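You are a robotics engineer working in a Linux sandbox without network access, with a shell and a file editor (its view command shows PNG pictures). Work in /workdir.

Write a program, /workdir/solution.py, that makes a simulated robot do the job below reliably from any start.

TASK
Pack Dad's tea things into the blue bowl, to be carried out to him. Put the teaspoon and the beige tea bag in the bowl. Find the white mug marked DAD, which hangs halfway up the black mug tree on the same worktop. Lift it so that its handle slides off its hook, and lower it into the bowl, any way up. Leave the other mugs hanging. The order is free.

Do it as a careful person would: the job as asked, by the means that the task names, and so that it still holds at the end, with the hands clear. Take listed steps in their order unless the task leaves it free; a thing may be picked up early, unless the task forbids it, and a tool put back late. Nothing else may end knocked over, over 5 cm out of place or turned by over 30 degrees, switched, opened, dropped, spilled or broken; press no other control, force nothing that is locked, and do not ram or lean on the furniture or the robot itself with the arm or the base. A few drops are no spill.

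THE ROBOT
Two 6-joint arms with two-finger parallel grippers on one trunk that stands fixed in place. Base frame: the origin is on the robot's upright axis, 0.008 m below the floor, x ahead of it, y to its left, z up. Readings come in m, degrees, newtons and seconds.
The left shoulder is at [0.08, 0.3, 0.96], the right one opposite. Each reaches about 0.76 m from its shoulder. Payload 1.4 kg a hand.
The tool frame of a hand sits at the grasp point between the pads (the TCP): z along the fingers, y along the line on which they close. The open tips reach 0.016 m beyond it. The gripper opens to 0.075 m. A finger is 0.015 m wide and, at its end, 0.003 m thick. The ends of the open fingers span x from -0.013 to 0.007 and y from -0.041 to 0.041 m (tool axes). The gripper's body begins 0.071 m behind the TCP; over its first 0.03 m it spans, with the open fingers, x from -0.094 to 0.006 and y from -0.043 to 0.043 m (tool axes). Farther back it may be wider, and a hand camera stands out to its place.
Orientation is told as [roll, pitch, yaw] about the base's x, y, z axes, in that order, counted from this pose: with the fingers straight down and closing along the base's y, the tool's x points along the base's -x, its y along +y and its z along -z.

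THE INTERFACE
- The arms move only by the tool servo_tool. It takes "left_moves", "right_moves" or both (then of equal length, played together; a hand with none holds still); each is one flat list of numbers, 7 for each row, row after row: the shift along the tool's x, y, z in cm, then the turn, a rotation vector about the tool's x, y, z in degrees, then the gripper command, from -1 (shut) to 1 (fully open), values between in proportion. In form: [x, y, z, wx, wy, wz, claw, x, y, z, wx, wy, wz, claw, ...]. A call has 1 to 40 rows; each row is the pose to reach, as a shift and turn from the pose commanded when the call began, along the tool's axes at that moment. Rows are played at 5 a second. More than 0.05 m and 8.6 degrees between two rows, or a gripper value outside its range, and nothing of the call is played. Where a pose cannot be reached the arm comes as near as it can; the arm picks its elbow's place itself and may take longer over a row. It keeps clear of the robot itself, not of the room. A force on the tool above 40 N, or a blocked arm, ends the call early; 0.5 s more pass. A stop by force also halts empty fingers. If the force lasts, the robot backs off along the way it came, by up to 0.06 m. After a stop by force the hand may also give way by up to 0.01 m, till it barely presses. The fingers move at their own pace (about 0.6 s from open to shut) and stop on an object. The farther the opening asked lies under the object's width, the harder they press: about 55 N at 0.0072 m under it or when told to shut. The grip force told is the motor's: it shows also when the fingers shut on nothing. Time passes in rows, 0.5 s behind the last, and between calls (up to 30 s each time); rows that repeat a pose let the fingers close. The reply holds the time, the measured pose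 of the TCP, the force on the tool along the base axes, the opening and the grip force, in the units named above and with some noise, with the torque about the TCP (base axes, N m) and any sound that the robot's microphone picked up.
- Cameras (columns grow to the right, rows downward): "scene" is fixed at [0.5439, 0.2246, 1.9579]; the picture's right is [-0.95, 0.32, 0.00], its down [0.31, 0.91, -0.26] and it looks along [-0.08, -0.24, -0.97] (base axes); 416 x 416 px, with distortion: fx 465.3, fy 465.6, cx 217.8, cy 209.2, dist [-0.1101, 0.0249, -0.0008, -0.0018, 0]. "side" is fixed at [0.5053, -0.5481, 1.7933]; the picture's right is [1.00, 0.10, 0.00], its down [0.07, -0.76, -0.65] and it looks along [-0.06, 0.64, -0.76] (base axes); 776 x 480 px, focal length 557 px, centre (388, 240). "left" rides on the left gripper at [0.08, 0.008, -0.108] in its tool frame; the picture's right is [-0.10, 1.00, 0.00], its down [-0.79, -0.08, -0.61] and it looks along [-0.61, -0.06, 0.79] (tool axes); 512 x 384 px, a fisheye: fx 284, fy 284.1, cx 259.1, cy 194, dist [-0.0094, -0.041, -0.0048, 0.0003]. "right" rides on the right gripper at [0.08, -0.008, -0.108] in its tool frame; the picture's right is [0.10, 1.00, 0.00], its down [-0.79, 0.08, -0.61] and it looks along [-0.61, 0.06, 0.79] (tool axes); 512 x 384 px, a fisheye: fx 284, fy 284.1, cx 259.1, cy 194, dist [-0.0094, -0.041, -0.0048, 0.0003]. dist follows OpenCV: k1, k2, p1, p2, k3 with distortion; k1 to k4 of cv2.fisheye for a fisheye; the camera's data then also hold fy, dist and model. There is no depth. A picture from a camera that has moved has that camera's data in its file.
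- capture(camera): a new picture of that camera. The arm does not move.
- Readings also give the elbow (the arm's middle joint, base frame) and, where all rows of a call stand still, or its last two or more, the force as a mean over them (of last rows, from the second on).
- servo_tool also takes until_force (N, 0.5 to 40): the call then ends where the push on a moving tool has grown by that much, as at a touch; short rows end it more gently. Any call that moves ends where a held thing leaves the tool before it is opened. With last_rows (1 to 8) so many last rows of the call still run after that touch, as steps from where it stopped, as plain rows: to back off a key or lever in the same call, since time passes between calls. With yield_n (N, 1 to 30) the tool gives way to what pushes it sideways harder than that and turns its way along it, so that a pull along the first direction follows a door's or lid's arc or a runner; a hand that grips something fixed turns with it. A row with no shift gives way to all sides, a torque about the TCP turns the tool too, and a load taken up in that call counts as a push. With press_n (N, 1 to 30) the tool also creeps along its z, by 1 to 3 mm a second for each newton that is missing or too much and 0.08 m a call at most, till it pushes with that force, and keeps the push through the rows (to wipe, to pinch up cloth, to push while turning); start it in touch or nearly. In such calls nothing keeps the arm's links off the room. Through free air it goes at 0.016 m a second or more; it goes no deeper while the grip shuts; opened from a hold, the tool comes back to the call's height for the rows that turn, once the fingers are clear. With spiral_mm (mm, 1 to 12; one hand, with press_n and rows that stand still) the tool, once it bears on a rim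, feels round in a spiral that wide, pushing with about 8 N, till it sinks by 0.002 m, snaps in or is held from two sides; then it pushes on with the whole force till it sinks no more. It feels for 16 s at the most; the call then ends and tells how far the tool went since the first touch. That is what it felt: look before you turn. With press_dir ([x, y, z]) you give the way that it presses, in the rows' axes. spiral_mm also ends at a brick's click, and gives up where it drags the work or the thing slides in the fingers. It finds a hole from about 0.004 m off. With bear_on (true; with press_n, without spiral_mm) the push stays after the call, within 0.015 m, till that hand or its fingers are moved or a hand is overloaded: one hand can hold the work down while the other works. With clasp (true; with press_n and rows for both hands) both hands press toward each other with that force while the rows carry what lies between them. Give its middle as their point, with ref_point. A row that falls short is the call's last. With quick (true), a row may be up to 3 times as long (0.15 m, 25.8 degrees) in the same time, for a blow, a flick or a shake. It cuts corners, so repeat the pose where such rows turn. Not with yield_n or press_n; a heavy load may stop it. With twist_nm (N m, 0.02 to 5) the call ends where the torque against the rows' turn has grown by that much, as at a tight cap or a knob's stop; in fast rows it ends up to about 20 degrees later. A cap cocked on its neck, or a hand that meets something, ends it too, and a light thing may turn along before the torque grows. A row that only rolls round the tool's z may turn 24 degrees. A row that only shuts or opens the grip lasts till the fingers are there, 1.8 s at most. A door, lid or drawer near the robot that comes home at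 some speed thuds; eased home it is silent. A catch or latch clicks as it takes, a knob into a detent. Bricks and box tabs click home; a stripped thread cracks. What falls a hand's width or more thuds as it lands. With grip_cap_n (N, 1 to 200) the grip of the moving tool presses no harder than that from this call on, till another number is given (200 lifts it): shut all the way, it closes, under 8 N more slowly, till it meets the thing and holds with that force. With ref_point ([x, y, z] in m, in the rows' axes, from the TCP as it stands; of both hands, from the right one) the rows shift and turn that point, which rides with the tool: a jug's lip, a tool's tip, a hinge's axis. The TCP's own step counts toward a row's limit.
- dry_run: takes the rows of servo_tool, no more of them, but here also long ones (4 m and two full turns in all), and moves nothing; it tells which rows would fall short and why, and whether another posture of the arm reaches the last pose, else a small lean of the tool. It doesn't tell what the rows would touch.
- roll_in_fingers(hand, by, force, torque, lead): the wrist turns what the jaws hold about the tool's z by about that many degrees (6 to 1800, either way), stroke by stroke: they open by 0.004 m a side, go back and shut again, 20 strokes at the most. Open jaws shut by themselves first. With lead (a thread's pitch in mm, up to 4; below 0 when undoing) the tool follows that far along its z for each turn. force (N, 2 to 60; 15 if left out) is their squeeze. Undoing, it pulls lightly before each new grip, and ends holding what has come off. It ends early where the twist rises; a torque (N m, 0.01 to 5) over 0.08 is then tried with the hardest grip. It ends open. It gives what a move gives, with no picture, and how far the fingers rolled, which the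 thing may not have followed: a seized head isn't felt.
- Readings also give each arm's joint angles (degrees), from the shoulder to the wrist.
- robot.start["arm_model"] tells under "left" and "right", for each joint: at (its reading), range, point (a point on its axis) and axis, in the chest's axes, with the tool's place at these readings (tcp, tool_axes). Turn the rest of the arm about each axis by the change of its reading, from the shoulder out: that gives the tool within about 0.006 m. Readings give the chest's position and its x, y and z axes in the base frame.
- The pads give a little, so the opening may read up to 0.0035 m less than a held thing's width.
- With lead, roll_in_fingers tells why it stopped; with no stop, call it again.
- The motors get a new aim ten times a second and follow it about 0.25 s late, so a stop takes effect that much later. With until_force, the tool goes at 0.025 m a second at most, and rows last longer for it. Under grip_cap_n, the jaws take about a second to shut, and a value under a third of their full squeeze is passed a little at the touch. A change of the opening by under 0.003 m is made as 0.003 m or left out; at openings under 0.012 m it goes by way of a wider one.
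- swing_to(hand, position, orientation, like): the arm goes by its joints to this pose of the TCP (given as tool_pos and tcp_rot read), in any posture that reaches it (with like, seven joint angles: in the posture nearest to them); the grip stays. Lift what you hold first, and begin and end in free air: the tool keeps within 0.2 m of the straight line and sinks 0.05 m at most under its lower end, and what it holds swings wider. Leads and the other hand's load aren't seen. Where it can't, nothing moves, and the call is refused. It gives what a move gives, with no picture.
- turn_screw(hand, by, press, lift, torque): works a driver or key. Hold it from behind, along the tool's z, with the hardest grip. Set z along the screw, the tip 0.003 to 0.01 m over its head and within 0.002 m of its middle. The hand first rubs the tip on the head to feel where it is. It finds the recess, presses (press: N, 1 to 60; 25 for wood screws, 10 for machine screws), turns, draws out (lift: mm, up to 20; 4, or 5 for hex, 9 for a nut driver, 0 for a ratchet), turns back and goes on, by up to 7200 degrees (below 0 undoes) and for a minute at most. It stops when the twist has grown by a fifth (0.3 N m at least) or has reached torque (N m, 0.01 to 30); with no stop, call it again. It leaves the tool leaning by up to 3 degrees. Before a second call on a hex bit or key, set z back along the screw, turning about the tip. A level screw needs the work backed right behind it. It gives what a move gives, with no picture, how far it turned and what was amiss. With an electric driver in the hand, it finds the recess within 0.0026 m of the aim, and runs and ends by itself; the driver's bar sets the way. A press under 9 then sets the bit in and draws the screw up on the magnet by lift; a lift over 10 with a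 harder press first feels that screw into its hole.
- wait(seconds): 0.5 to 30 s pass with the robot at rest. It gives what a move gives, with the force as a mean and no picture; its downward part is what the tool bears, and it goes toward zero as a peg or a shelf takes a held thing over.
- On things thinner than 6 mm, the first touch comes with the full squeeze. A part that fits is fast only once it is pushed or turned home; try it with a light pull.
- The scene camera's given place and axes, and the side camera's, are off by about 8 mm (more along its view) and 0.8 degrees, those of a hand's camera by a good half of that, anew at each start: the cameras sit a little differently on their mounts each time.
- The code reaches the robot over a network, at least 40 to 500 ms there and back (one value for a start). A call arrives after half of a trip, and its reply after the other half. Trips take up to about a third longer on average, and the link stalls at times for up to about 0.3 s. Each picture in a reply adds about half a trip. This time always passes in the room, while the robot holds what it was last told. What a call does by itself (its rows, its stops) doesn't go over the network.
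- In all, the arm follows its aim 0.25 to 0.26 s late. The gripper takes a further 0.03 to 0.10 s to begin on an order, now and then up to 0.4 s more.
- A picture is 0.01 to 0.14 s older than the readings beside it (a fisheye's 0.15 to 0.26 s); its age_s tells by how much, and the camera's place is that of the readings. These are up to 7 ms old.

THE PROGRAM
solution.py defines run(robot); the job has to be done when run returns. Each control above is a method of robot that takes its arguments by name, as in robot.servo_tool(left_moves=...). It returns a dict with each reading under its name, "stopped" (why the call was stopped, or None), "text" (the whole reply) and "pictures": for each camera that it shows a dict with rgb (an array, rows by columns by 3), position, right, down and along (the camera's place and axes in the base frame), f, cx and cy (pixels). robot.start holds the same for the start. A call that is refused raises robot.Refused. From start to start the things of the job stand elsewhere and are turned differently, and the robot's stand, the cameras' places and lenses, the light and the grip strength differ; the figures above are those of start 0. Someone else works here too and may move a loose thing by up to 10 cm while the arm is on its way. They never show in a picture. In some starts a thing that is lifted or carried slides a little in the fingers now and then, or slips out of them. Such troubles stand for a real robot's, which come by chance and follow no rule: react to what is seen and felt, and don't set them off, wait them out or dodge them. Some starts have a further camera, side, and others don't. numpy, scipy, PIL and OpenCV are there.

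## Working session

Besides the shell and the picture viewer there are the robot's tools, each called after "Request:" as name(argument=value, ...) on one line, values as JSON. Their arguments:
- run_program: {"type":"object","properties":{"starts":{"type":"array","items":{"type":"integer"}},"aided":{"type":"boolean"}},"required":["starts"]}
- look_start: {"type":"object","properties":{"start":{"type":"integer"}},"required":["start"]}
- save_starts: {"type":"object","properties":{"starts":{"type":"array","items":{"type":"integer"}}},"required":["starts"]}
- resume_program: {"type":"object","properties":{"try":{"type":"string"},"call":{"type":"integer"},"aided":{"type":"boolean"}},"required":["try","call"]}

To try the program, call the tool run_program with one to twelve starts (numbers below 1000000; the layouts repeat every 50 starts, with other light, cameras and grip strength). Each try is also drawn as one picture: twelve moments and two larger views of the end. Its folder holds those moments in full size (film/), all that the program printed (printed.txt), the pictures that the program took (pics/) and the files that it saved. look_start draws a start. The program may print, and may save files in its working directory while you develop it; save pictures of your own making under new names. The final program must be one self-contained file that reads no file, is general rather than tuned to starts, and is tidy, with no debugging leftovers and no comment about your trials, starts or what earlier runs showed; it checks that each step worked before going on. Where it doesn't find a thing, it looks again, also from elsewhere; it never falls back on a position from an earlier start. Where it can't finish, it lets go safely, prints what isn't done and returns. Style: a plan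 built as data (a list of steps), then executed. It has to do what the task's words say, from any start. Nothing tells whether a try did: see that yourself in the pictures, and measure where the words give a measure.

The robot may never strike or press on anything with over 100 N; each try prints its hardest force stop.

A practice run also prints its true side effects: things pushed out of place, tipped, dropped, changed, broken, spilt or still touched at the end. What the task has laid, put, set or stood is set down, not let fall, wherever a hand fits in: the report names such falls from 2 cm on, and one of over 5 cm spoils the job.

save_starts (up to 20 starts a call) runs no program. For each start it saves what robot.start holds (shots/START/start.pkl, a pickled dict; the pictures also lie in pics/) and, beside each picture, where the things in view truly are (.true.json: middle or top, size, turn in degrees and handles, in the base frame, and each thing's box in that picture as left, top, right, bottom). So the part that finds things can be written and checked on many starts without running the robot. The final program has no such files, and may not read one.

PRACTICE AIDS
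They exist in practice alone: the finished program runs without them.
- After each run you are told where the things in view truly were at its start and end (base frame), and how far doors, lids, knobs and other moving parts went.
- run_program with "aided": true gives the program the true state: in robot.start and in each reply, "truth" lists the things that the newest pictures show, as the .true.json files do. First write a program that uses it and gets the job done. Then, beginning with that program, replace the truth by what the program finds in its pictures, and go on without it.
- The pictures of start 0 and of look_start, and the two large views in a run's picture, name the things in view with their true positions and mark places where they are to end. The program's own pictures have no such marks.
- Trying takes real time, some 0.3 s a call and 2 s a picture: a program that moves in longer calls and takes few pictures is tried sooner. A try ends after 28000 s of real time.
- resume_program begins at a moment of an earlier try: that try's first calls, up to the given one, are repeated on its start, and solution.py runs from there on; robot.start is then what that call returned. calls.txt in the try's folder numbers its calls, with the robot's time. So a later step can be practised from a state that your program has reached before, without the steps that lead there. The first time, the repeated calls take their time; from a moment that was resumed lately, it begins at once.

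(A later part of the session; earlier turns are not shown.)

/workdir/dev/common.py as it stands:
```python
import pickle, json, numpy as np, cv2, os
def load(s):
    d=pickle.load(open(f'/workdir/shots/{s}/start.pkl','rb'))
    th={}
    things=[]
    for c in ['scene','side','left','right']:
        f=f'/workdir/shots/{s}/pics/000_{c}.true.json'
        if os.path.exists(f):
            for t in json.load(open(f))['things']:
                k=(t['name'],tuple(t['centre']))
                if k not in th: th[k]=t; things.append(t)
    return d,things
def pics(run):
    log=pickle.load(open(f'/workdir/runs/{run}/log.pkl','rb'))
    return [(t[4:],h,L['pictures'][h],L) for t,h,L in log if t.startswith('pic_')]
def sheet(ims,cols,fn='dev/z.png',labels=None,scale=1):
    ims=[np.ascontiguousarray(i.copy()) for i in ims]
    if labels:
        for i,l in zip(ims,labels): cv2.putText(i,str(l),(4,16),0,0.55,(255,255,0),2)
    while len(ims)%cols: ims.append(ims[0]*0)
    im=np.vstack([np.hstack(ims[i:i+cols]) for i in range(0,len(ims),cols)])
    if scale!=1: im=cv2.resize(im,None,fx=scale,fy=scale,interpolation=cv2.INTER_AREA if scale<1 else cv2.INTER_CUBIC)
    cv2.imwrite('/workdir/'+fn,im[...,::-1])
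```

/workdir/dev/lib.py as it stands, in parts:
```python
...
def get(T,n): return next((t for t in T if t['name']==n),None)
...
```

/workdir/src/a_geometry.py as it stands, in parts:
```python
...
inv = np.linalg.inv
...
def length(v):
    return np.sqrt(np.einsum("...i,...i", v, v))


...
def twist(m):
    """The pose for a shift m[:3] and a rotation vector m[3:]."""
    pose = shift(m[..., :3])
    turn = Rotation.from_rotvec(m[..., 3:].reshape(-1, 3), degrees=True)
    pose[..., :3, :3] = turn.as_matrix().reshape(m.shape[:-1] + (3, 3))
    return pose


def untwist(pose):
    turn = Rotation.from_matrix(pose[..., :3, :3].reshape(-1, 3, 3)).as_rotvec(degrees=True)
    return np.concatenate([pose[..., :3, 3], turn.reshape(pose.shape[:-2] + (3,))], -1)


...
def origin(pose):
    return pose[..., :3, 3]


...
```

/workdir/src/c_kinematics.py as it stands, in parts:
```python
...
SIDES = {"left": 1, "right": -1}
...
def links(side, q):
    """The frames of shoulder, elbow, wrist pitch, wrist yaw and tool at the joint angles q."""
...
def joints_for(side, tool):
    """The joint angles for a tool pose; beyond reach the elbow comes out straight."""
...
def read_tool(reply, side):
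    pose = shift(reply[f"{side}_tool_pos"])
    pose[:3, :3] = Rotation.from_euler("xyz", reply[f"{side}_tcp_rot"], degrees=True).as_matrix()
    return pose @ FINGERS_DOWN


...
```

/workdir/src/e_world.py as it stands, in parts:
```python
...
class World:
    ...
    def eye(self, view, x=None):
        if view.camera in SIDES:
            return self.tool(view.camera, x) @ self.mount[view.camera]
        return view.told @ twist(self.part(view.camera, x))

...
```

```bash
cd /workdir && cut -c1-170 runs/011_start0/printed.txt
```

```text
> find_worktop None
  pic0 c1 scene bowl+0.91/1.0 tree+0.88/0.7 room+0.96/0.9 |  bowl[-3,-10,-5]  bag[-7,-12,-5] poon[0,-10,-5] dad 0.00
> survey None
     c2 l n16 at [0.264 0.245 0.203] lag [ 1.5 -0.6  3.9] F [0.2, 1.8, -1.8] w 0.0749 g 0.0
  pic1 c3 left bowl+0.97/1.0 tree+0.86/0.8 room+0.92/1.0 bag+0.94/1.0 spoonX0.59/1.0 |  bowl[-2,-4,3]  bag[-4,-4,3] poon[303,197,3] dad 0.00
     c4 r n17 at [ 0.264 -0.245  0.193] lag [1.7 0.1 5.1] F [-0.6, 0.5, -2.1] w 0.0749 g 0.1
  pic2 c5 right bowl+0.92/1.0 tree+0.80/0.5 room+0.95/0.9 bag.0.00/0.3 spoon.0.00/0.1 |  bowl[-1,-2,2]  bag[-3,-3,2] poon[304,199,2] dad 0.00
     c6 l n13 at [0.5   0.089 0.152] lag [ 2.2 -2.1 -0.3] F [-7.4, 4.6, -4.9] w 0.0749 g 0.0
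  pic3 c7 left bowl+0.92/0.7 tree+0.63/0.7 room.1.00/0.2 bag+1.00/0.6 spoonX0.00/1.0 |  bowl[-7,1,0]  bag[-9,1,1] poon[333,235,0] dad 0.00
     c8 l n13 at [0.266 0.243 0.205] lag [-0.6  2.1 -4.4] F [0.7, -2.0, 2.0] w 0.0749 g 0.1
     c9 r n16 at [0.458 0.038 0.168] lag [ 2.8  3.1 -0.9] F [-6.8, -9.0, -6.0] w 0.0749 g 0.1
  pic4 c10 right bowl+0.98/0.8 tree+0.62/0.7 room+0.97/0.4 bag+0.97/0.6 spoonX0.00/1.0 |  bowl[-4,4,1]  bag[-8,4,1] poon[311,327,1] dad 0.68
     c11 r n16 at [ 0.267 -0.244  0.203] lag [-1.5 -0.5 -3. ] F [0.8, 2.2, 2.7] w 0.0749 g 0.1
> find_mug None
> locate tea bag
  pic5 c12 scene bowl+0.89/1.0 tree+0.89/0.5 room+0.97/0.9 mug+0.85/1.0 bag+1.00/1.0 spoon.0.00/0.0 |  bowl[-4,4,1]  bag[-8,4,1] poon[311,327,1] mug[-7,4,1] 
> reach tea bag
     c13 l n12 at [0.492 0.196 0.085] lag [ 2.8 -1.  -0.1] F [-4.4, 1.0, -1.0] w 0.0749 g 0.1
  pic6 c14 left bowl+0.78/0.7 tree+0.80/0.5 room+1.00/0.7 mug.0.00/0.0 bag+1.00/1.0 spoon.0.00/0.2 |  bowl[-6,4,3]  bag[-9,5,3] poon[309,328,3] mug[-9,5,3] 
     c15 l n4 at [0.541 0.183 0.062] lag [ 2.9  1.6 -3. ] F [-1.7, -0.2, 0.9] w 0.0749 g 0.2
     c16 l n2 at [0.542 0.186 0.057] lag [ 4.2  0.9 -0.8] F [-4.3, -0.4, -1.3] w 0.0749 g 0.0
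  pic7 c17 left bowl+0.79/0.7 tree+0.76/0.4 room+1.00/0.3 mug.0.00/0.0 bag+1.00/1.0 spoon.0.00/0.2 |  bowl[-7,4,3]  bag[-10,5,3] poon[308,329,3] mug[-10,5,4] 
     c18 l n7 at [0.558 0.179 0.024] lag [ 4.5 -0.4  0. ] F [-5.4, 0.9, -1.5] w 0.0749 g 0.0
  pic8 c19 left bowl.0.69/0.4 tree+0.75/0.4 room+1.00/0.3 mug.0.00/0.0 bag+0.96/1.0 spoon.0.00/0.1 |  bowl[-7,4,3]  bag[-10,5,3] poon[308,329,3] mug[-10,5,4] 
     c20 l n2 at [0.561 0.18  0.023] lag [ 2.8 -0.7 -1.6] F [-2.7, 1.2, -0.9] w 0.0749 g 0.0
     c21 l n2 at [0.564 0.179 0.025] lag [-0.6 -0.6 -6.7] F [4.4, 0.0, 2.2] w 0.0749 g 0.0
     c22 l n2 at [0.562 0.179 0.02 ] lag [-0.3 -1.2 -4.3] F [-1.7, 1.6, 0.9] w 0.0749 g 0.0
     c23 l n2 at [0.561 0.179 0.018] lag [-0.2 -1.4 -4.9] F [1.2, 0.5, 1.1] w 0.0749 g 0.1
     c24 l n2 at [0.561 0.178 0.016] lag [-1.1 -0.9 -6.6] F [0.8, -0.3, 2.0] w 0.0749 g 0.2
     c25 l n2 at [0.561 0.178 0.016] lag [-1.9 -0.8 -8.8] F [2.1, 0.9, 3.4] w 0.0749 g 0.1
     c26 l n2 at [0.561 0.178 0.015] lag [ -2.8  -0.7 -11.6] F [3.3, 1.0, 5.9] w 0.0749 g 0.2
> take tea bag
     c27 l n8 at [0.561 0.176 0.015] lag [ -2.7   0.7 -11.5] F [-2.1, 1.4, 1.1] w 0.0461 g 5.1
     c28 l n7 at [0.539 0.185 0.039] lag [1.2 0.8 8.8] F [0.9, 0.0, -2.1] w 0.0461 g 5.3
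     c29 l n4 at [0.541 0.185 0.057] lag [ 3.   1.2 11.1] F [0.7, -0.6, -2.7] w 0.0461 g 5.5
  pic9 c30 left bowl+0.79/0.8 tree+0.72/0.5 room+1.00/0.3 mug.0.00/0.0 spoon.0.00/0.2 |  bowl[-7,4,3]  bag[-10,6,4] poon[308,329,3] mug[-10,6,4] 
  hold change [1. 3. 1.] [1. 0. 0.]
> set_down tea bag
     c31 l n14 at [0.509 0.044 0.1  ] lag [ 0.3 -2.6 -4.9] F [-4.7, 2.8, -2.7] w 0.0461 g 5.7
  pic10 c32 left bowl+0.70/0.9 tree+0.70/0.5 room+1.00/0.2 mug.0.00/0.0 spoon.0.00/0.0 |  bowl[-7,5,3]  bag[-10,5,3] poon[308,329,3] mug[-10,6,3] 
     c33 l n2 at [0.509 0.043 0.094] lag [-0.2 -3.1 -3.3] F [-5.6, 2.7, -2.5] w 0.0461 g 5.1
     c34 l n11 at [0.509 0.041 0.029] lag [-0.2 -1.6  5.7] F [9.0, -3.9, 2.3] w 0.0461 g 5.0
     c35 l n3 at [0.509 0.042 0.037] lag [-0.5 -1.2  7.3] F [3.5, -0.5, -0.7] w 0.0461 g 5.1
     c36 l n3 at [0.509 0.042 0.035] lag [-0.6 -0.6  4.1] F [2.5, -0.3, 1.0] w 0.0461 g 5.6
     c37 l n4 at [0.509 0.042 0.035] lag [-0.6 -0.6  4.1] F [1.9, 0.5, 0.3] w 0.063 g 0.0
     c38 l n10 at [0.492 0.057 0.101] lag [ 0.   1.  10.5] F [-0.3, 0.2, -2.0] w 0.063 g 0.1
> confirm tea bag
  pic11 c39 left bowl+0.80/0.9 tree+0.69/0.5 room.1.00/0.3 mug.1.00/0.1 bag+0.74/1.0 spoon.0.00/0.0 |  bowl[-8,5,3]  bag[-15,11,19] poon[308,330,3] mug[-10,6,3] 
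> locate teaspoon
  pic12 c40 scene bowl+0.86/0.6 tree+0.89/0.5 room+0.97/0.8 mug+0.85/1.0 bag.0.00/0.1 spoon.0.00/0.0 |  bowl[-7,5,3]  bag[-15,11,19] poon[308,329,3] mug[-10,6,3] 
> reach teaspoon
Trying to put the teaspoon in the bowl: found no safe grip on the teaspoon
> locate teaspoon
  pic13 c41 scene bowl+0.86/0.6 tree+0.90/0.5 room+0.97/0.8 mug+0.86/1.0 bag.0.00/0.1 spoon.0.00/0.0 |  bowl[-7,5,3]  bag[-15,11,19] poon[308,329,3] mug[-10,6,3] 
> reach teaspoon
Trying to put the teaspoon in the bowl: found no safe grip on the teaspoon
> locate teaspoon
  pic14 c42 scene bowl+0.86/0.6 tree+0.90/0.5 room+0.97/0.8 mug+0.85/1.0 bag.0.00/0.1 spoon.0.00/0.0 |  bowl[-7,5,3]  bag[-15,11,19] poon[308,329,3] mug[-10,6,3] 
> reach teaspoon
Trying to put the teaspoon in the bowl: found no safe grip on the teaspoon
> locate teaspoon
  pic15 c43 scene bowl+0.86/0.6 tree+0.90/0.5 room+0.97/0.8 mug+0.85/1.0 bag.0.00/0.1 spoon.0.00/0.0 |  bowl[-7,5,3]  bag[-15,11,19] poon[308,329,3] mug[-10,6,3] 
> reach teaspoon
Trying to put the teaspoon in the bowl: found no safe grip on the teaspoon
Not done: put the teaspoon in the bowl
> locate mug
  pic16 c44 scene bowl+0.86/0.6 tree+0.91/0.5 room+0.97/0.8 mug+0.85/1.0 bag.0.00/0.1 spoon.0.00/0.0 |  bowl[-7,5,3]  bag[-15,11,19] poon[308,329,3] mug[-10,6,3] 
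> reach mug
     c45 l n14 at [0.526 0.187 0.157] lag [-0.5  1.3  4.5] F [3.8, -0.9, 2.2] w 0.0392 g 0.1
  pic17 c46 left bowl+0.90/0.7 tree+0.64/0.8 room.0.95/0.2 mug+0.89/0.4 bag+0.76/0.5 spoon.0.00/0.1 |  bowl[-8,5,3]  bag[-13,11,17] poon[307,330,3] mug[-11,7,3] 
     c47 l n8 at [0.549 0.233 0.188] lag [-1.7  0.8  3.1] F [3.7, -1.1, 3.1] w 0.0392 g 0.0
     c48 l n2 at [0.547 0.233 0.191] lag [-1.1  1.5  3.4] F [3.2, -0.8, 1.7] w 0.0392 g 0.1
  pic18 c49 left bowl+0.81/0.3 tree+0.59/0.6 room.0.00/0.0 mug+0.77/0.9 bag.0.00/0.0 spoon.0.00/0.1 |  bowl[-8,5,3]  bag[-13,11,17] poon[307,330,3] mug[-11,7,3] 
     c50 l n7 at [0.576 0.229 0.183] lag [ 2.8 -1.3  2.8] F [-4.0, 1.4, -1.2] w 0.0392 g 0.0
     c51 l n2 at [0.581 0.226 0.185] lag [ 1.9 -0.9 -0.4] F [-4.7, 0.7, -2.0] w 0.0392 g 0.0
     c52 l n2 at [0.581 0.226 0.185] lag [ 1.  -0.9 -3.3] F [-0.7, -0.5, -0.9] w 0.0392 g 0.0
     c53 l n2 at [0.58  0.226 0.183] lag [ 1.  -0.9 -4.1] F [-0.7, 0.4, -0.2] w 0.0392 g 0.0
  pic19 c54 left bowl.0.80/0.1 tree+0.65/0.6 room.0.00/0.0 mug+0.71/0.8 bag.0.00/0.0 spoon.0.00/0.1 |  bowl[-8,5,3]  bag[-13,11,17] poon[307,330,3] mug[-10,7,3] 
     c55 l n6 at [0.601 0.221 0.172] lag [ 3.5 -1.9  0.1] F [-4.1, 1.1, -2.0] w 0.0392 g 0.1
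     c56 l n2 at [0.605 0.22  0.177] lag [ 2.9 -1.8 -0.8] F [-5.0, 1.0, -4.2] w 0.0392 g 0.0
> take mug
     c57 l n8 at [0.605 0.22  0.177] lag [ 2.7 -1.8 -1.2] F [-3.6, 0.8, 0.5] w 0.0101 g 55.3
     c58 l n4 at [0.601 0.221 0.182] lag [-2.3 -0.7 17.9] F [1.4, -0.1, -3.2] w 0.0101 g 55.0
     c59 l n4 at [0.594 0.222 0.185] lag [-1.6 -0.7 33.6] F [0.6, -0.1, -4.2] w 0.0101 g 55.5
     c60 l n3 at [0.595 0.222 0.184] lag [ 0.8 -0.3 17.6] F [1.4, 0.4, 0.0] w 0.0101 g 55.0
     c61 l n3 at [0.595 0.222 0.185] lag [ 0.7  0.2 34. ] F [3.1, 0.4, -2.3] w 0.0101 g 54.8
     c62 l n9 at [0.588 0.224 0.242] lag [ 2.2 -1.  42.5] F [-4.4, -0.4, -10.6] w 0.0101 g 55.0
     c63 l n2 at [0.588 0.224 0.242] lag [ 2.2 -1.  42.7] F [-3.2, -0.3, -7.9] w 0.0101 g 54.8
     c64 l n2 at [0.588 0.224 0.242] lag [ 2.2 -1.  42.6] F [-3.8, 0.1, -7.8] w 0.0101 g 55.4
     c65 l n2 at [0.588 0.224 0.242] lag [ 2.2 -1.  42.6] F [-3.3, 0.5, -7.4] w 0.0101 g 55.0
     c66 l n10 at [0.525 0.241 0.242] lag [-10.9   2.1  41.9] F [11.0, -2.4, -1.3] w 0.0101 g 54.6
     c67 l n2 at [0.525 0.241 0.242] lag [-10.9   2.1  41.9] F [11.9, -2.6, -1.3] w 0.0101 g 54.7
     c68 l n2 at [0.525 0.241 0.242] lag [-10.9   2.1  41.9] F [11.4, -3.3, -1.0] w 0.0101 g 55.2
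     c69 l n2 at [0.525 0.241 0.242] lag [-10.9   2.1  41.9] F [11.8, -2.1, -1.2] w 0.0101 g 55.2
  pic20 c70 left bowl.0.92/0.2 tree.0.34/0.5 room.0.00/0.0 mug+0.50/0.5 bag.0.00/0.0 spoon.0.00/0.0 |  bowl[-8,5,3]  bag[-13,11,17] poon[307,330,3] mug[-11,8,5] 
  hold change [ 0.  0. -2.] [-1.  2. -1.]
> set_down mug
     c71 l n20 at [0.48  0.069 0.178] lag [-20.7 -45.3 -46.7] F [4.2, 11.1, 4.2] w 0.0101 g 55.0
  pic21 c72 left bowl.1.00/0.2 treeX0.33/0.7 room.0.43/0.1 mugX0.17/0.6 bag.0.00/0.0 spoon+0.83/0.3 |  bowl[-8,6,3]  bag[-13,11,17] poon[308,329,3] mug[-7,-9,-4] 
     c73 l n4 at [0.48  0.07  0.176] lag [-21.7 -45.7 -45.2] F [6.6, 6.0, 6.6] w 0.0101 g 55.1
  pic22 c74 left bowl.1.00/0.2 treeX0.30/0.7 room.0.41/0.1 mug+0.48/0.5 bag.0.00/0.0 spoon+0.67/0.3 |  bowl[-8,6,3]  bag[-13,11,17] poon[308,329,3] mug[-21,-9,-1] 
     c75 l n3 at [0.484 0.07  0.178] lag [-14.  -46.1 -48.5] F [-3.6, 9.5, 3.8] w 0.0101 g 55.1
  pic23 c76 left bowl+1.00/0.3 treeX0.28/0.7 room.0.40/0.1 mug.0.38/0.5 bag.0.00/0.0 spoon.0.00/0.1 |  bowl[-9,7,3]  bag[-15,12,17] poon[309,333,3] mug[-18,-4,2] 
     c77 l n6 at [0.485 0.084 0.181] lag [-19.6 -47.  -51.4] F [-2.5, 5.5, 8.1] w 0.0104 g 54.6
  pic24 c78 left bowl+0.96/0.3 treeX0.36/0.7 room.0.25/0.1 mug.0.66/0.5 bag.0.00/0.0 spoon.0.00/0.0 |  bowl[-10,7,3]  bag[-15,13,17] poon[309,334,3] mug[-19,-3,2] 
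     c79 l n2 at [0.484 0.085 0.181] lag [-19.5 -48.1 -51.3] F [-2.7, 5.1, 6.4] w 0.0101 g 55.5
     c80 l n2 at [0.484 0.085 0.181] lag [-19.5 -48.1 -51.3] F [-1.8, 5.5, 6.8] w 0.0101 g 55.6
     c81 l n2 at [0.484 0.085 0.181] lag [-19.5 -48.  -51.3] F [-3.1, 4.5, 7.1] w 0.0101 g 55.2
     c82 l n2 at [0.484 0.085 0.181] lag [-19.5 -48.  -51.3] F [-3.2, 5.7, 6.3] w 0.0101 g 54.7
     c83 l n8 at [0.493 0.08  0.176] lag [-27.1 -44.4 -87.4] F [-4.8, 5.5, 12.7] w 0.0104 g 55.1
     c84 l n2 at [0.493 0.08  0.176] lag [-27.1 -44.3 -87.4] F [-4.2, 6.8, 12.1] w 0.0104 g 54.6
     c85 l n2 at [0.493 0.08  0.176] lag [-27.1 -44.3 -87.4] F [-5.2, 5.7, 12.5] w 0.0104 g 54.5
     c86 l n2 at [0.493 0.08  0.176] lag [-27.1 -44.3 -87.4] F [-4.7, 6.7, 11.7] w 0.0104 g 54.6
     c87 l n2 at [0.493 0.079 0.176] lag [-28.7 -44.4 -90.2] F [-4.0, 6.8, 12.1] w 0.0104 g 55.4
     c88 l n2 at [0.494 0.079 0.176] lag [-29.9 -44.9 -93.2] F [-3.8, 7.8, 11.8] w 0.0104 g 54.9
     c89 l n2 at [0.494 0.078 0.176] lag [-31.3 -45.5 -96. ] F [-3.4, 7.3, 12.1] w 0.0104 g 54.8
     c90 l n2 at [0.495 0.077 0.175] lag [-33.  -45.7 -99. ] F [-3.3, 7.0, 13.6] w 0.0104 g 55.1
     c91 l n2 at [0.495 0.077 0.175] lag [ -34.4  -46.2 -102. ] F [-3.5, 8.1, 13.7] w 0.0104 g 55.7
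     c92 l n2 at [0.496 0.076 0.175] lag [ -35.8  -46.7 -105. ] F [-3.0, 8.8, 13.2] w 0.0104 g 55.6
     c93 l n2 at [0.497 0.076 0.175] lag [ -37.7  -47.1 -107.9] F [-3.3, 8.9, 14.1] w 0.0104 g 55.1
     c94 l n4 at [0.5   0.064 0.162] lag [-40.9 -35.4 -95.2] F [2.9, 7.1, 9.7] w 0.0356 g 2.7
     c95 l n17 at [0.463 0.059 0.203] lag [-1.4  0.6  9.6] F [1.0, 0.0, -1.8] w 0.0353 g 0.1
> confirm mug
  pic25 c96 left bowl.0.00/0.0 tree.0.31/0.6 room.0.00/0.0 mugX0.37/0.8 bag.0.00/0.0 spoon.0.00/0.0 |  bowl[-10,7,3]  bag[-15,13,17] poon[309,334,3] mug[-13,-21,8] 
> withdraw None
     c97 l n15 at [0.267 0.244 0.201] lag [-1.3  1.3 -2.7] F [1.4, -1.6, 1.6] w 0.0353 g 0.1
  pic26 c98 scene bowl+0.73/0.8 treeX0.08/0.6 room+0.90/0.9 mug.0.49/1.0 bag.0.00/0.4 spoon.0.00/0.0 |  bowl[-10,7,3]  bag[-15,13,17] poon[309,334,3] mug[-13,-21,8] 
 END
```

View /workdir/runs/011_start0/ov1.jpg

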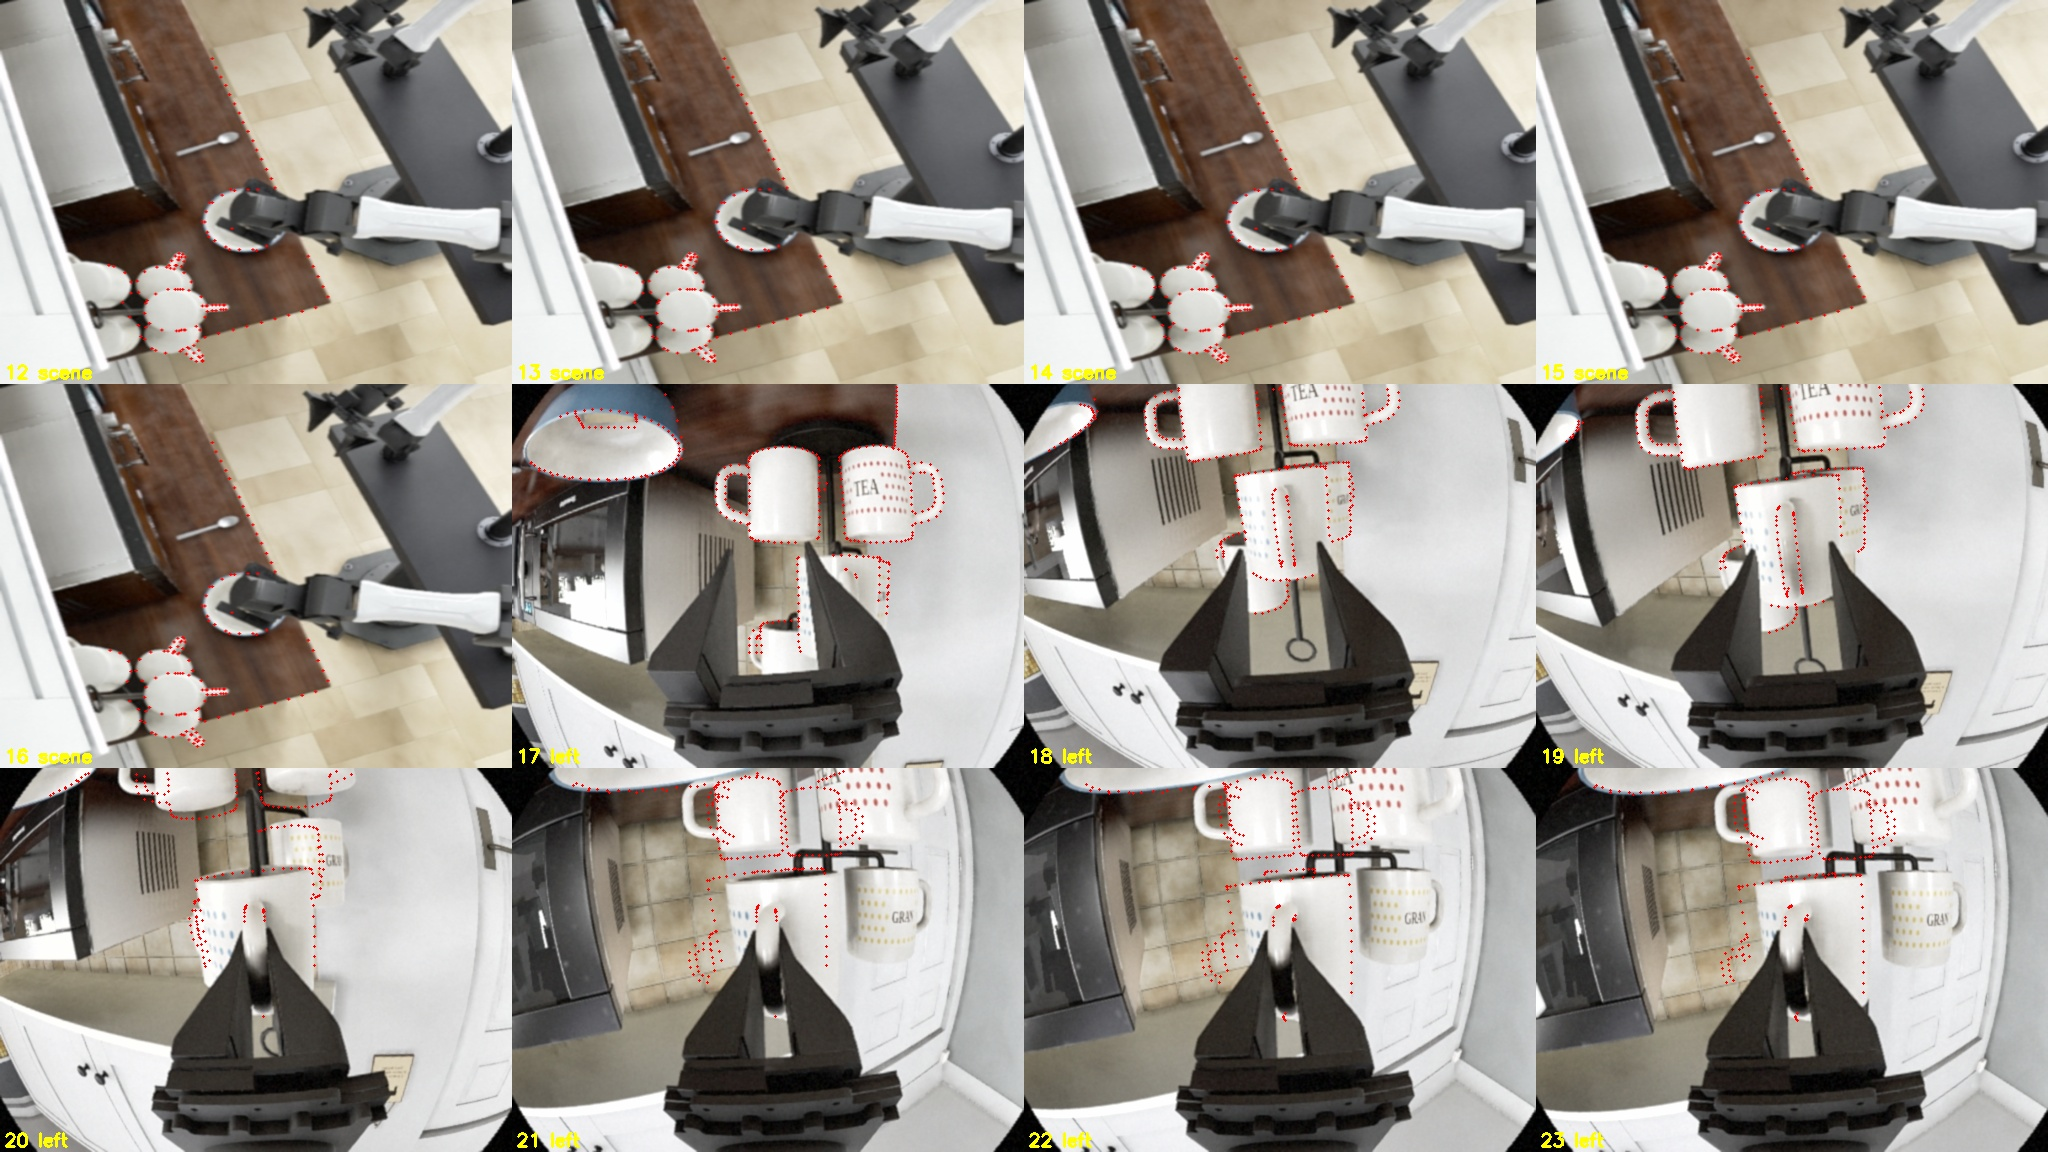

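View /workdir/runs/011_start0/ov2.jpg

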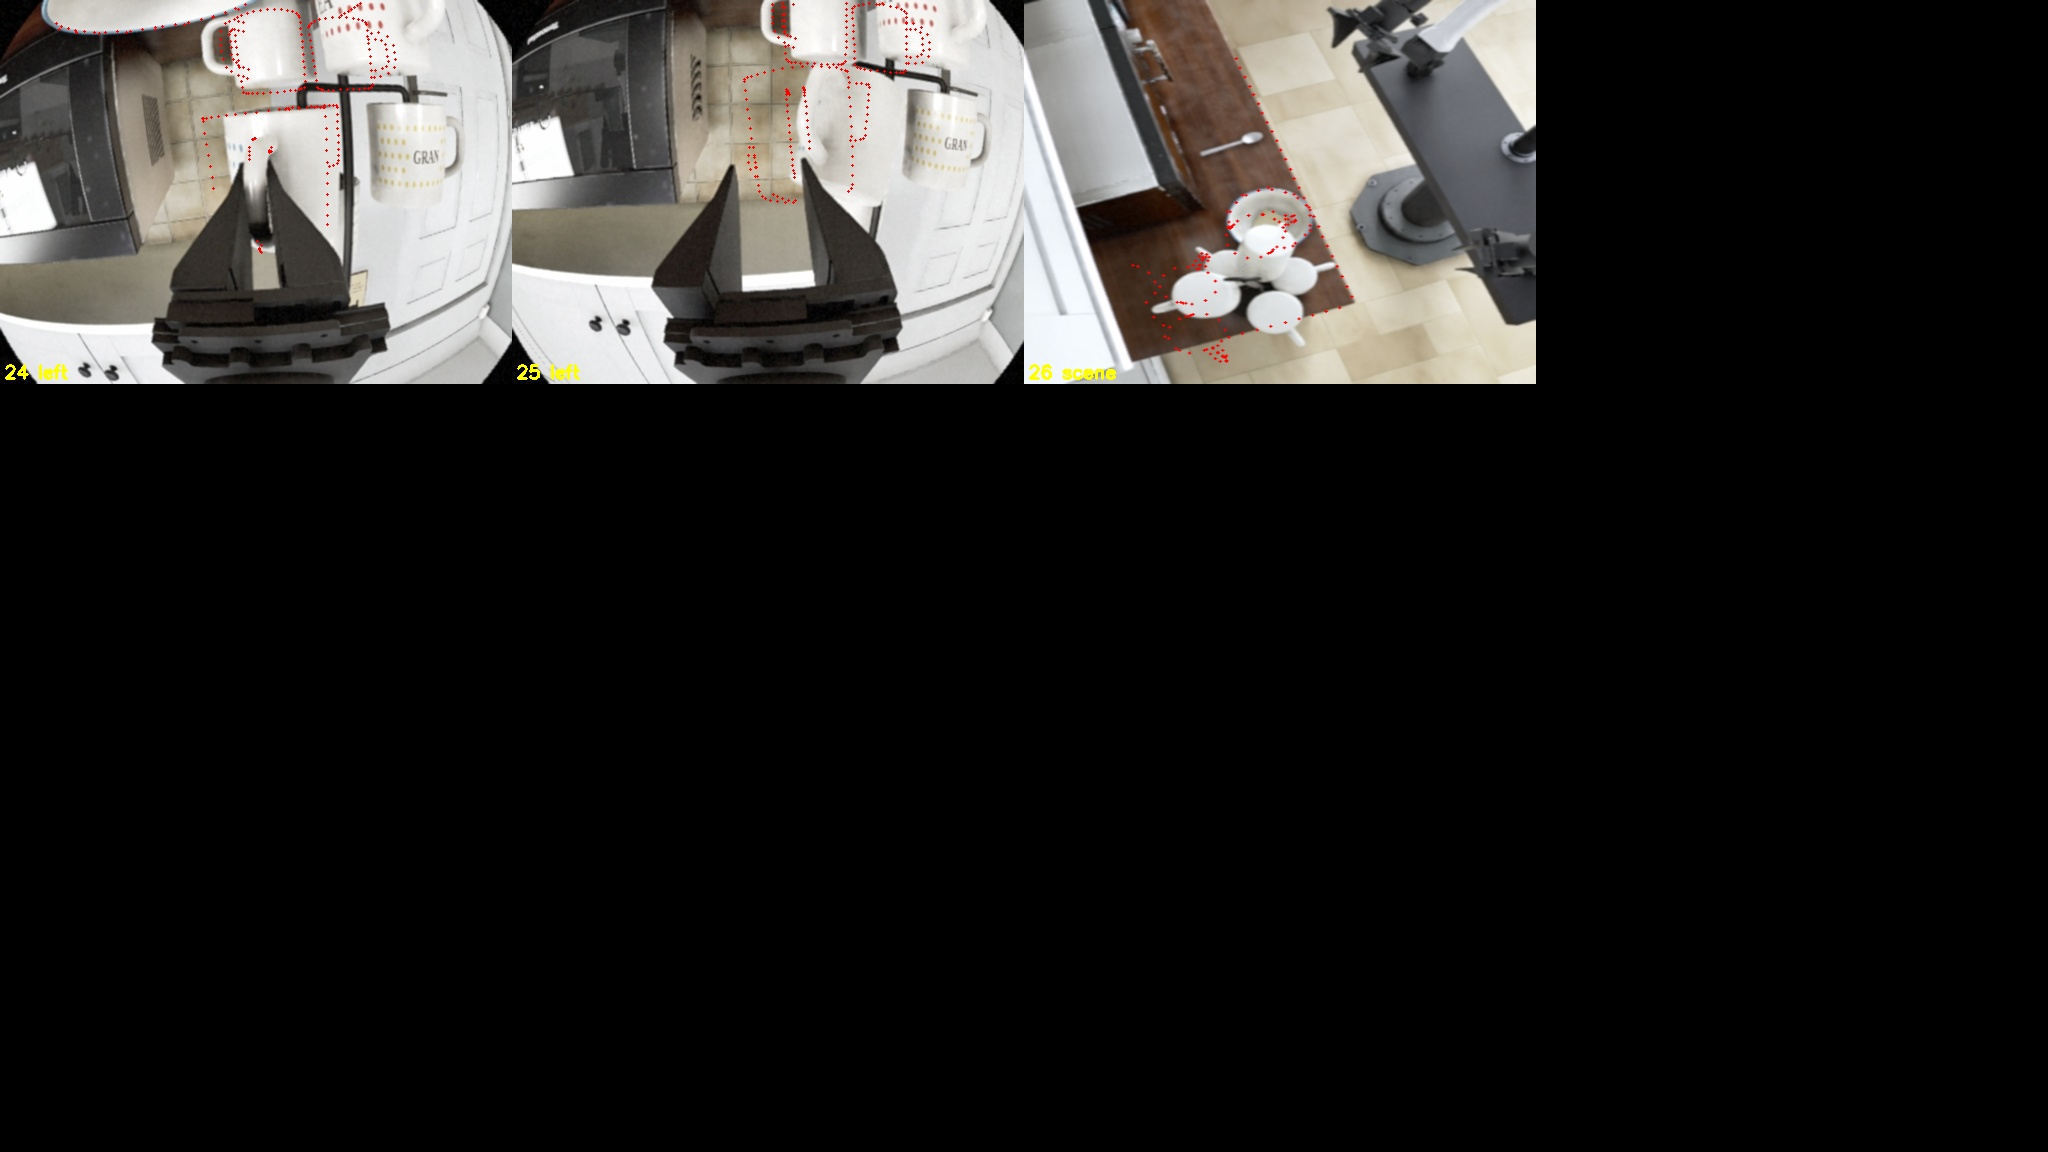

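```bash
cd /workdir/dev && cat > k1.py <<'E'
from lib import *
st,log=pickle.load(open('/workdir/runs/011_start0/log.pkl','rb'))
aim={s:read_tool(st,s) for s in SIDES}
A=[];B=[]
for n,(k,kw,L) in enumerate(log,1):
    if k!='servo_tool': continue
    for s in SIDES:
        if s+'_moves' in kw:
            r=np.reshape(kw[s+'_moves'],(-1,7))[-1]; aim[s]=aim[s]@twist(r[:6]/(100,100,100,1,1,1))
            T=read_tool(L,s); q=joints_for(s,T); qa=joints_for(s,aim[s])
            J=np.array([np.r_[origin(links(s,q+d)[-1])-origin(T), np.radians(T[:3,:3]@untwist(inv(T)@links(s,q+d)[-1])[3:])] for d in np.eye(6)*1e-3])/np.radians(1e-3)
            tau=-J@np.r_[L[s+'_wrist_force'],L[s+'_wrist_torque']]
            A.append(np.radians(qa-q));B.append(tau)
            if 44<n<72 or n<8: print(n,s[0],'q',q.round(1),'dq',(qa-q).round(2),'tau',tau.round(2))
A=np.array(A);B=np.array(B)
for j in range(6):
    p=np.polyfit(A[:,j],B[:,j],1); print(j,p,np.std(B[:,j]-np.polyval(p,A[:,j])))
print(log[61][2]['text'])
E
python3 k1.py
```

```text
2 l q [-14.8 -40.   95.4  75.4   0.2  -0. ] dq [-0.19 -0.05 -0.41 -0.44 -0.19  0.01] tau [-0.37 -0.34 -0.7  -0.36  0.28 -0.07]
4 r q [ 15.1 -40.   95.7  75.3   0.    0.2] dq [-0.08  0.02 -0.68 -0.34 -0.01 -0.18] tau [-0.1  -0.36 -0.81 -0.44  0.08 -0.05]
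6 l q [-29.7  14.9  62.1  52.3 -16.1 -18.3] dq [-0.17  0.51 -0.43 -0.27 -0.3  -0.14] tau [-0.43 -1.19 -3.08 -2.37  0.15 -0.19]
45 l q [-10.5   8.7  73.5  40.7  10.3  -2.7] dq [ 0.09 -0.65  0.29 -0.46 -0.1   0.25] tau [-0.07  0.44  1.37  0.95  0.04  0.07]
47 l q [-4.4 -0.2 92.5  9.2 11.3 -0.1] dq [ 0.05 -0.64  0.58 -0.67  0.01  0.31] tau [0.22 0.74 1.74 0.92 0.02 0.07]
48 l q [-4.5 -1.  93.4  8.2 11.2  0.2] dq [ 0.19 -0.5   0.29 -0.41  0.15  0.29] tau [ 0.17  0.18  1.05  0.59 -0.01  0.05]
50 l q [-4.9  5.7 88.1  6.6 10.8  0.1] dq [-0.19  0.51 -0.94  0.15 -0.25 -0.01] tau [-0.39 -0.02 -1.07 -0.7   0.03 -0.02]
51 l q [-5.3  6.7 86.6  7.  10.5  0.1] dq [-0.15  0.51 -0.71  0.46 -0.32 -0.32] tau [ 0.06 -0.21 -1.39 -0.82 -0.14 -0.03]
52 l q [-5.3  6.7 86.6  6.9 10.4 -0.3] dq [-0.15  0.48 -0.5   0.79 -0.26 -0.27] tau [ 0.31 -0.35 -0.5  -0.26 -0.09  0.01]
53 l q [-5.3  6.6 86.7  7.4 10.2 -0.3] dq [-0.09  0.52 -0.36  0.63 -0.05 -0.21] tau [-0.13  0.04 -0.14 -0.08  0.02 -0.05]
55 l q [-6.  11.8 82.5  7.2  9.9 -0.5] dq [-0.12  0.81 -0.95  0.08  0.11 -0.15] tau [-0.23 -0.49 -1.47 -0.88 -0.01 -0.04]
56 l q [-6.  12.2 81.6  6.7 10.2 -0.5] dq [-0.16  0.69 -0.63 -0.09 -0.04 -0.14] tau [-0.07 -1.37 -2.44 -1.3  -0.09 -0.02]
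57 l q [-6.  12.2 81.6  6.6 10.2 -0.5] dq [-0.16  0.68 -0.62  0.02 -0.05 -0.12] tau [-0.07  0.76 -0.21 -0.27 -0.09  0.03]
58 l q [-5.9 12.  79.2 11.3 10.3 -0.5] dq [-0.12 -1.12 -1.13  0.47 -0.13 -0.08] tau [-0.09 -1.95 -1.41 -0.61  0.09 -0.01]
59 l q [-5.8 11.  78.3 14.5 10.2 -0.5] dq [-0.15 -1.98 -0.82 -2.23 -0.17 -0.02] tau [ 0.04 -2.32 -1.95 -0.89 -0.01  0.02]
60 l q [-5.8 11.1 78.9 13.7 10.3 -0.5] dq [-0.06 -0.9  -0.24 -1.9  -0.09  0.11] tau [-0.31 -0.14  0.21  0.21  0.11 -0.06]
61 l q [-5.9 11.  78.8 13.7 10.3 -0.4] dq [-0.03 -1.81 -0.3  -3.81 -0.17  0.1 ] tau [-0.47 -1.87 -0.97 -0.38  0.2   0.02]
62 l q [-5.7 13.8 58.8 34.9 10.1 -0.4] dq [ 0.   -0.98 -2.65 -3.24  0.27  0.02] tau [ 0.6  -4.63 -5.07 -2.85 -0.18  0.04]
63 l q [-5.7 13.9 58.6 35.1 10.1 -0.4] dq [ 0.   -1.04 -2.53 -3.4   0.27  0.02] tau [ 0.42 -3.66 -3.97 -2.3  -0.12  0.08]
64 l q [-5.7 13.9 58.6 35.1 10.1 -0.4] dq [ 0.   -1.05 -2.49 -3.42  0.27  0.02] tau [ 0.23 -3.44 -3.91 -2.32 -0.05  0.07]
65 l q [-5.7 13.9 58.6 35.1 10.1 -0.4] dq [ 0.   -1.05 -2.49 -3.42  0.27  0.02] tau [-0.01 -3.39 -3.78 -2.25  0.03  0.03]
66 l q [-3.8 -1.1 76.2 31.8 11.9 -0.1] dq [ 0.35 -3.45 -1.03 -1.75  0.59  0.28] tau [ 0.4  -3.23 -0.29  0.74  0.1   0.04]
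67 l q [-3.8 -1.1 76.2 31.8 11.9 -0.1] dq [ 0.35 -3.45 -1.03 -1.75  0.59  0.28] tau [ 0.47 -3.46 -0.28  0.81  0.09  0.01]
68 l q [-3.8 -1.1 76.2 31.8 11.9 -0.1] dq [ 0.35 -3.45 -1.03 -1.75  0.59  0.28] tau [ 0.82 -3.26 -0.21  0.79 -0.04  0.07]
69 l q [-3.8 -1.1 76.2 31.8 11.9 -0.1] dq [ 0.35 -3.45 -1.03 -1.75  0.59  0.28] tau [ 0.19 -3.38 -0.24  0.82  0.2   0.03]
71 l q [-45.1  17.8  64.8  46.7 -61.3 -45.2] dq [-3.17  2.48  1.37  2.14  9.51 -0.82] tau [-5.85  2.63  1.06 -0.15  2.14 -0.31]
0 [77.958  -0.0561] 0.4138037655372421
1 [76.7359 -0.098 ] 1.1775600125895855
2 [83.3537 -0.0211] 0.7970321689925117
3 [13.2916 -0.1216] 0.9519253797773095
4 [9.5868 0.0201] 0.1845583784070549
5 [12.297  -0.0186] 0.08350796333538628
time_s: 120.5
left_tool_pos: [0.5915, 0.2174, 1.1784]
left_tcp_rot: [-11.3, -72.4, -4.4]
left_wrist_force: [-4.4, -0.4, -10.6]
left_wrist_torque: [0.02, 0.09, -0.02]
left_width: 0.0101
left_gripper_force: 55.0
left_joint angles: [5.7, 13.8, 0.0, 72.5, 21.3, 79.9, 0.4]
left_elbow: [0.143, 0.2923, 1.2159]
right_tool_pos: [0.2716, -0.246, 1.1239]
right_tcp_rot: [0.1, -51.7, 13.1]
right_wrist_force: [0.9, 2.3, 1.7]
right_wrist_torque: [0.07, -0.02, -0.02]
right_width: 0.0749
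right_gripper_force: 0.0
right_joint angles: [15.2, -40.0, 0.0, 108.7, 59.6, 91.5, 1.3]
right_elbow: [-0.084, -0.3388, 1.1622]
left joints allow a turn about the tool's z of: [110.0, -110.0]
chest position: [0.0001, -0.0002, 0.9599]
chest axes: [[1.0, 0.0, -0.0002], [0.0, 1.0, 0.0], [0.0002, 0.0, 1.0]]
```

```bash
cd /workdir/dev && cat > k2.py <<'E'
from lib import *
for run in sys.argv[1:]:
  st,log=pickle.load(open(f'/workdir/runs/{run}/log.pkl','rb'))
  aim={s:read_tool(st,s) for s in SIDES}; prev={s:joints_for(s,aim[s]) for s in SIDES}
  for n,(k,kw,L) in enumerate(log,1):
    if k!='servo_tool': continue
    for s in SIDES:
        if s+'_moves' in kw:
            R=np.reshape(kw[s+'_moves'],(-1,7)); r=R[-1]; q0=joints_for(s,aim[s]); aim[s]=aim[s]@twist(r[:6]/(100,100,100,1,1,1))
            T=read_tool(L,s); q=joints_for(s,T); qa=joints_for(s,aim[s])
            if n<45: print(n,s[0],len(R),' | '.join(f'{m:6.1f} {d:5.2f}' for m,d in zip(q-prev[s],qa-q)))
            prev[s]=q
E
python3 k2.py 011_start0
```

```text
2 l 16  -14.6 -0.19 |  -47.8 -0.05 |   -9.0 -0.41 |    8.3 -0.44 |    0.6 -0.19 |   -0.2  0.01
4 r 17   15.2 -0.08 |  -47.9  0.02 |   -9.0 -0.68 |    8.1 -0.34 |    0.3 -0.01 |    0.4 -0.18
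6 l 13  -14.9 -0.17 |   54.8  0.51 |  -33.3 -0.43 |  -23.1 -0.27 |  -16.3 -0.30 |  -18.2 -0.14
8 l 13   14.0  1.11 |  -55.5 -0.27 |   32.2  0.85 |   19.9 -0.05 |   16.4  1.09 |   14.3  0.96
9 r 16   29.6  0.14 |   67.4  0.68 |  -51.1 -0.54 |  -15.1 -0.54 |   19.0  0.28 |   16.7 -0.35
11 r 16  -29.5 -0.22 |  -67.3 -0.27 |   50.3  0.56 |   13.1  0.13 |  -17.6 -0.35 |  -15.6 -0.35
13 l 12    3.5  0.15 |   49.5  0.59 |  -11.7 -0.58 |  -28.8 -0.09 |    6.9  0.63 |    9.8  0.37
15 l 4    1.2  0.35 |    9.5  0.80 |   -5.1 -0.50 |   -6.9 -0.03 |    4.2  0.48 |    1.5  0.53
16 l 2    0.5  0.23 |    0.7  0.93 |    0.1 -1.11 |   -0.3  0.26 |    0.7  0.26 |    0.6  0.41
18 l 7   -0.3 -0.07 |    5.3  0.59 |   -0.1 -0.54 |   -4.8 -0.65 |   -0.1 -0.42 |   -0.0 -0.14
20 l 2   -0.0 -0.15 |    0.3  0.49 |    0.0 -0.20 |   -0.7 -0.60 |   -0.0 -0.50 |   -0.0 -0.22
21 l 2   -0.1 -0.21 |    0.0  0.50 |   -0.0  0.49 |   -0.8 -0.48 |   -0.1 -0.50 |   -0.1 -0.26
22 l 2   -0.1 -0.21 |    0.1  0.39 |    1.0  0.20 |   -0.9 -0.26 |   -0.3 -0.30 |   -0.1 -0.22
23 l 2   -0.1 -0.23 |   -0.0  0.41 |    0.6  0.39 |   -0.4 -0.56 |   -0.1 -0.30 |   -0.0 -0.25
24 l 2   -0.1 -0.17 |   -0.0  0.44 |    0.5  0.61 |   -0.7 -0.60 |   -0.2 -0.18 |   -0.1 -0.17
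25 l 2    0.0 -0.22 |   -0.1  0.56 |    0.6  0.78 |   -0.7 -0.60 |    0.1 -0.33 |    0.0 -0.23
26 l 2   -0.0 -0.22 |    0.0  0.54 |    0.0  1.48 |   -0.0 -1.27 |   -0.0 -0.34 |   -0.0 -0.23
27 l 8   -0.1 -0.14 |   -0.3  0.79 |    0.8  0.69 |   -1.1 -0.15 |    0.2 -0.50 |   -0.3  0.04
28 l 7    0.3  0.15 |   -3.9 -0.78 |   -2.1 -0.37 |    9.6  0.10 |   -0.7  0.19 |    0.0  0.34
29 l 4    0.2  0.29 |   -1.5 -0.61 |   -1.0 -0.87 |    0.4  0.09 |    0.6  0.35 |    0.4  0.19
31 l 14  -16.5 -0.06 |   13.9  0.93 |  -34.5 -0.58 |   28.6  0.26 |   -0.2  0.54 |    4.0 -0.07
33 l 2    0.0 -0.24 |    1.1  0.86 |   -0.4 -0.82 |    0.2  0.47 |    1.6  0.27 |    0.2  0.24
34 l 11   -0.2 -0.16 |   -0.1 -0.90 |   14.3  0.60 |  -12.7 -0.78 |   -0.0  0.06 |    0.4  0.11
35 l 3    0.1 -0.17 |   -1.9 -0.79 |    2.0 -0.04 |   -2.0 -0.05 |   -0.1 -0.08 |   -0.0  0.01
36 l 3   -0.0 -0.14 |    0.1 -0.70 |    0.2  0.46 |   -0.2 -0.43 |   -0.0 -0.19 |   -0.0 -0.08
37 l 4    0.0 -0.14 |    0.0 -0.70 |    0.0  0.46 |    0.0 -0.43 |    0.0 -0.19 |    0.0 -0.08
38 l 10    0.6  0.18 |   -3.7 -0.96 |   -9.7 -0.38 |   14.1  0.07 |    0.0  0.31 |    0.4  0.31
```

```bash
cd /workdir/dev && cat common.py | head -40; cat > k3.py <<'E'
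from lib import *
for run in sorted(glob.glob('/workdir/runs/*/log.pkl')):
  try: st,log=pickle.load(open(run,'rb'))
  except Exception as e: print(run,'bad'); continue
  out=[]
  for n,(k,kw,L) in enumerate(log,1):
    if k=='capture' and kw['camera'] in SIDES and L.get('truth'):
        t=get(L['truth'],'teaspoon')
        if t: out.append((n,round(float(length(np.array(t['centre'])-L['pictures'][kw['camera']]['position'])),2)))
  print(run,out)
print([k for k in log[2][2]]); print(log[2][2]['text']); print(list(log[1][2]['pictures'])); print(get(st['truth'],'teaspoon'))
E
python3 k3.py
```

```text
import pickle, json, numpy as np, cv2, os
def load(s):
    d=pickle.load(open(f'/workdir/shots/{s}/start.pkl','rb'))
    th={}
    things=[]
    for c in ['scene','side','left','right']:
        f=f'/workdir/shots/{s}/pics/000_{c}.true.json'
        if os.path.exists(f):
            for t in json.load(open(f))['things']:
                k=(t['name'],tuple(t['centre']))
                if k not in th: th[k]=t; things.append(t)
    return d,things
def pics(run):
    log=pickle.load(open(f'/workdir/runs/{run}/log.pkl','rb'))
    return [(t[4:],h,L['pictures'][h],L) for t,h,L in log if t.startswith('pic_')]
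def sheet(ims,cols,fn='dev/z.png',labels=None,scale=1):
    ims=[np.ascontiguousarray(i.copy()) for i in ims]
    if labels:
        for i,l in zip(ims,labels): cv2.putText(i,str(l),(4,16),0,0.55,(255,255,0),2)
    while len(ims)%cols: ims.append(ims[0]*0)
    im=np.vstack([np.hstack(ims[i:i+cols]) for i in range(0,len(ims),cols)])
    if scale!=1: im=cv2.resize(im,None,fx=scale,fy=scale,interpolation=cv2.INTER_AREA if scale<1 else cv2.INTER_CUBIC)
    cv2.imwrite('/workdir/'+fn,im[...,::-1])
/workdir/runs/005_start0/log.pkl bad
/workdir/runs/006_start0/log.pkl bad
/workdir/runs/007_start1/log.pkl bad
/workdir/runs/007_start15/log.pkl bad
/workdir/runs/007_start20/log.pkl bad
/workdir/runs/007_start8/log.pkl bad
/workdir/runs/010_start0/log.pkl [(3, 0.65), (5, 0.45), (7, 0.38), (10, 0.3), (14, 0.47), (17, 0.45), (20, 0.43), (29, 0.44), (31, 0.29), (39, 0.32), (42, 0.23), (45, 0.24)]
/workdir/runs/011_start0/log.pkl [(3, 0.65), (5, 0.45), (7, 0.37), (10, 0.31), (14, 0.47), (17, 0.45), (19, 0.44), (30, 0.45), (32, 0.36), (39, 0.38), (46, 0.46), (49, 0.49), (54, 0.47), (70, 0.52), (72, 0.29), (74, 0.28), (76, 0.29), (78, 0.32), (96, 0.32)]
['stopped', 'text', 'taken', 'truth', 'pictures']
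taken
[]
{'name': 'teaspoon', 'centre': [0.524, -0.188, 0.921], 'size': [0.128, 0.022, 0.007], 'yaw': -176.0, 'tilt': 0, 'foot_top_z': [0.917, 0.924]}
```

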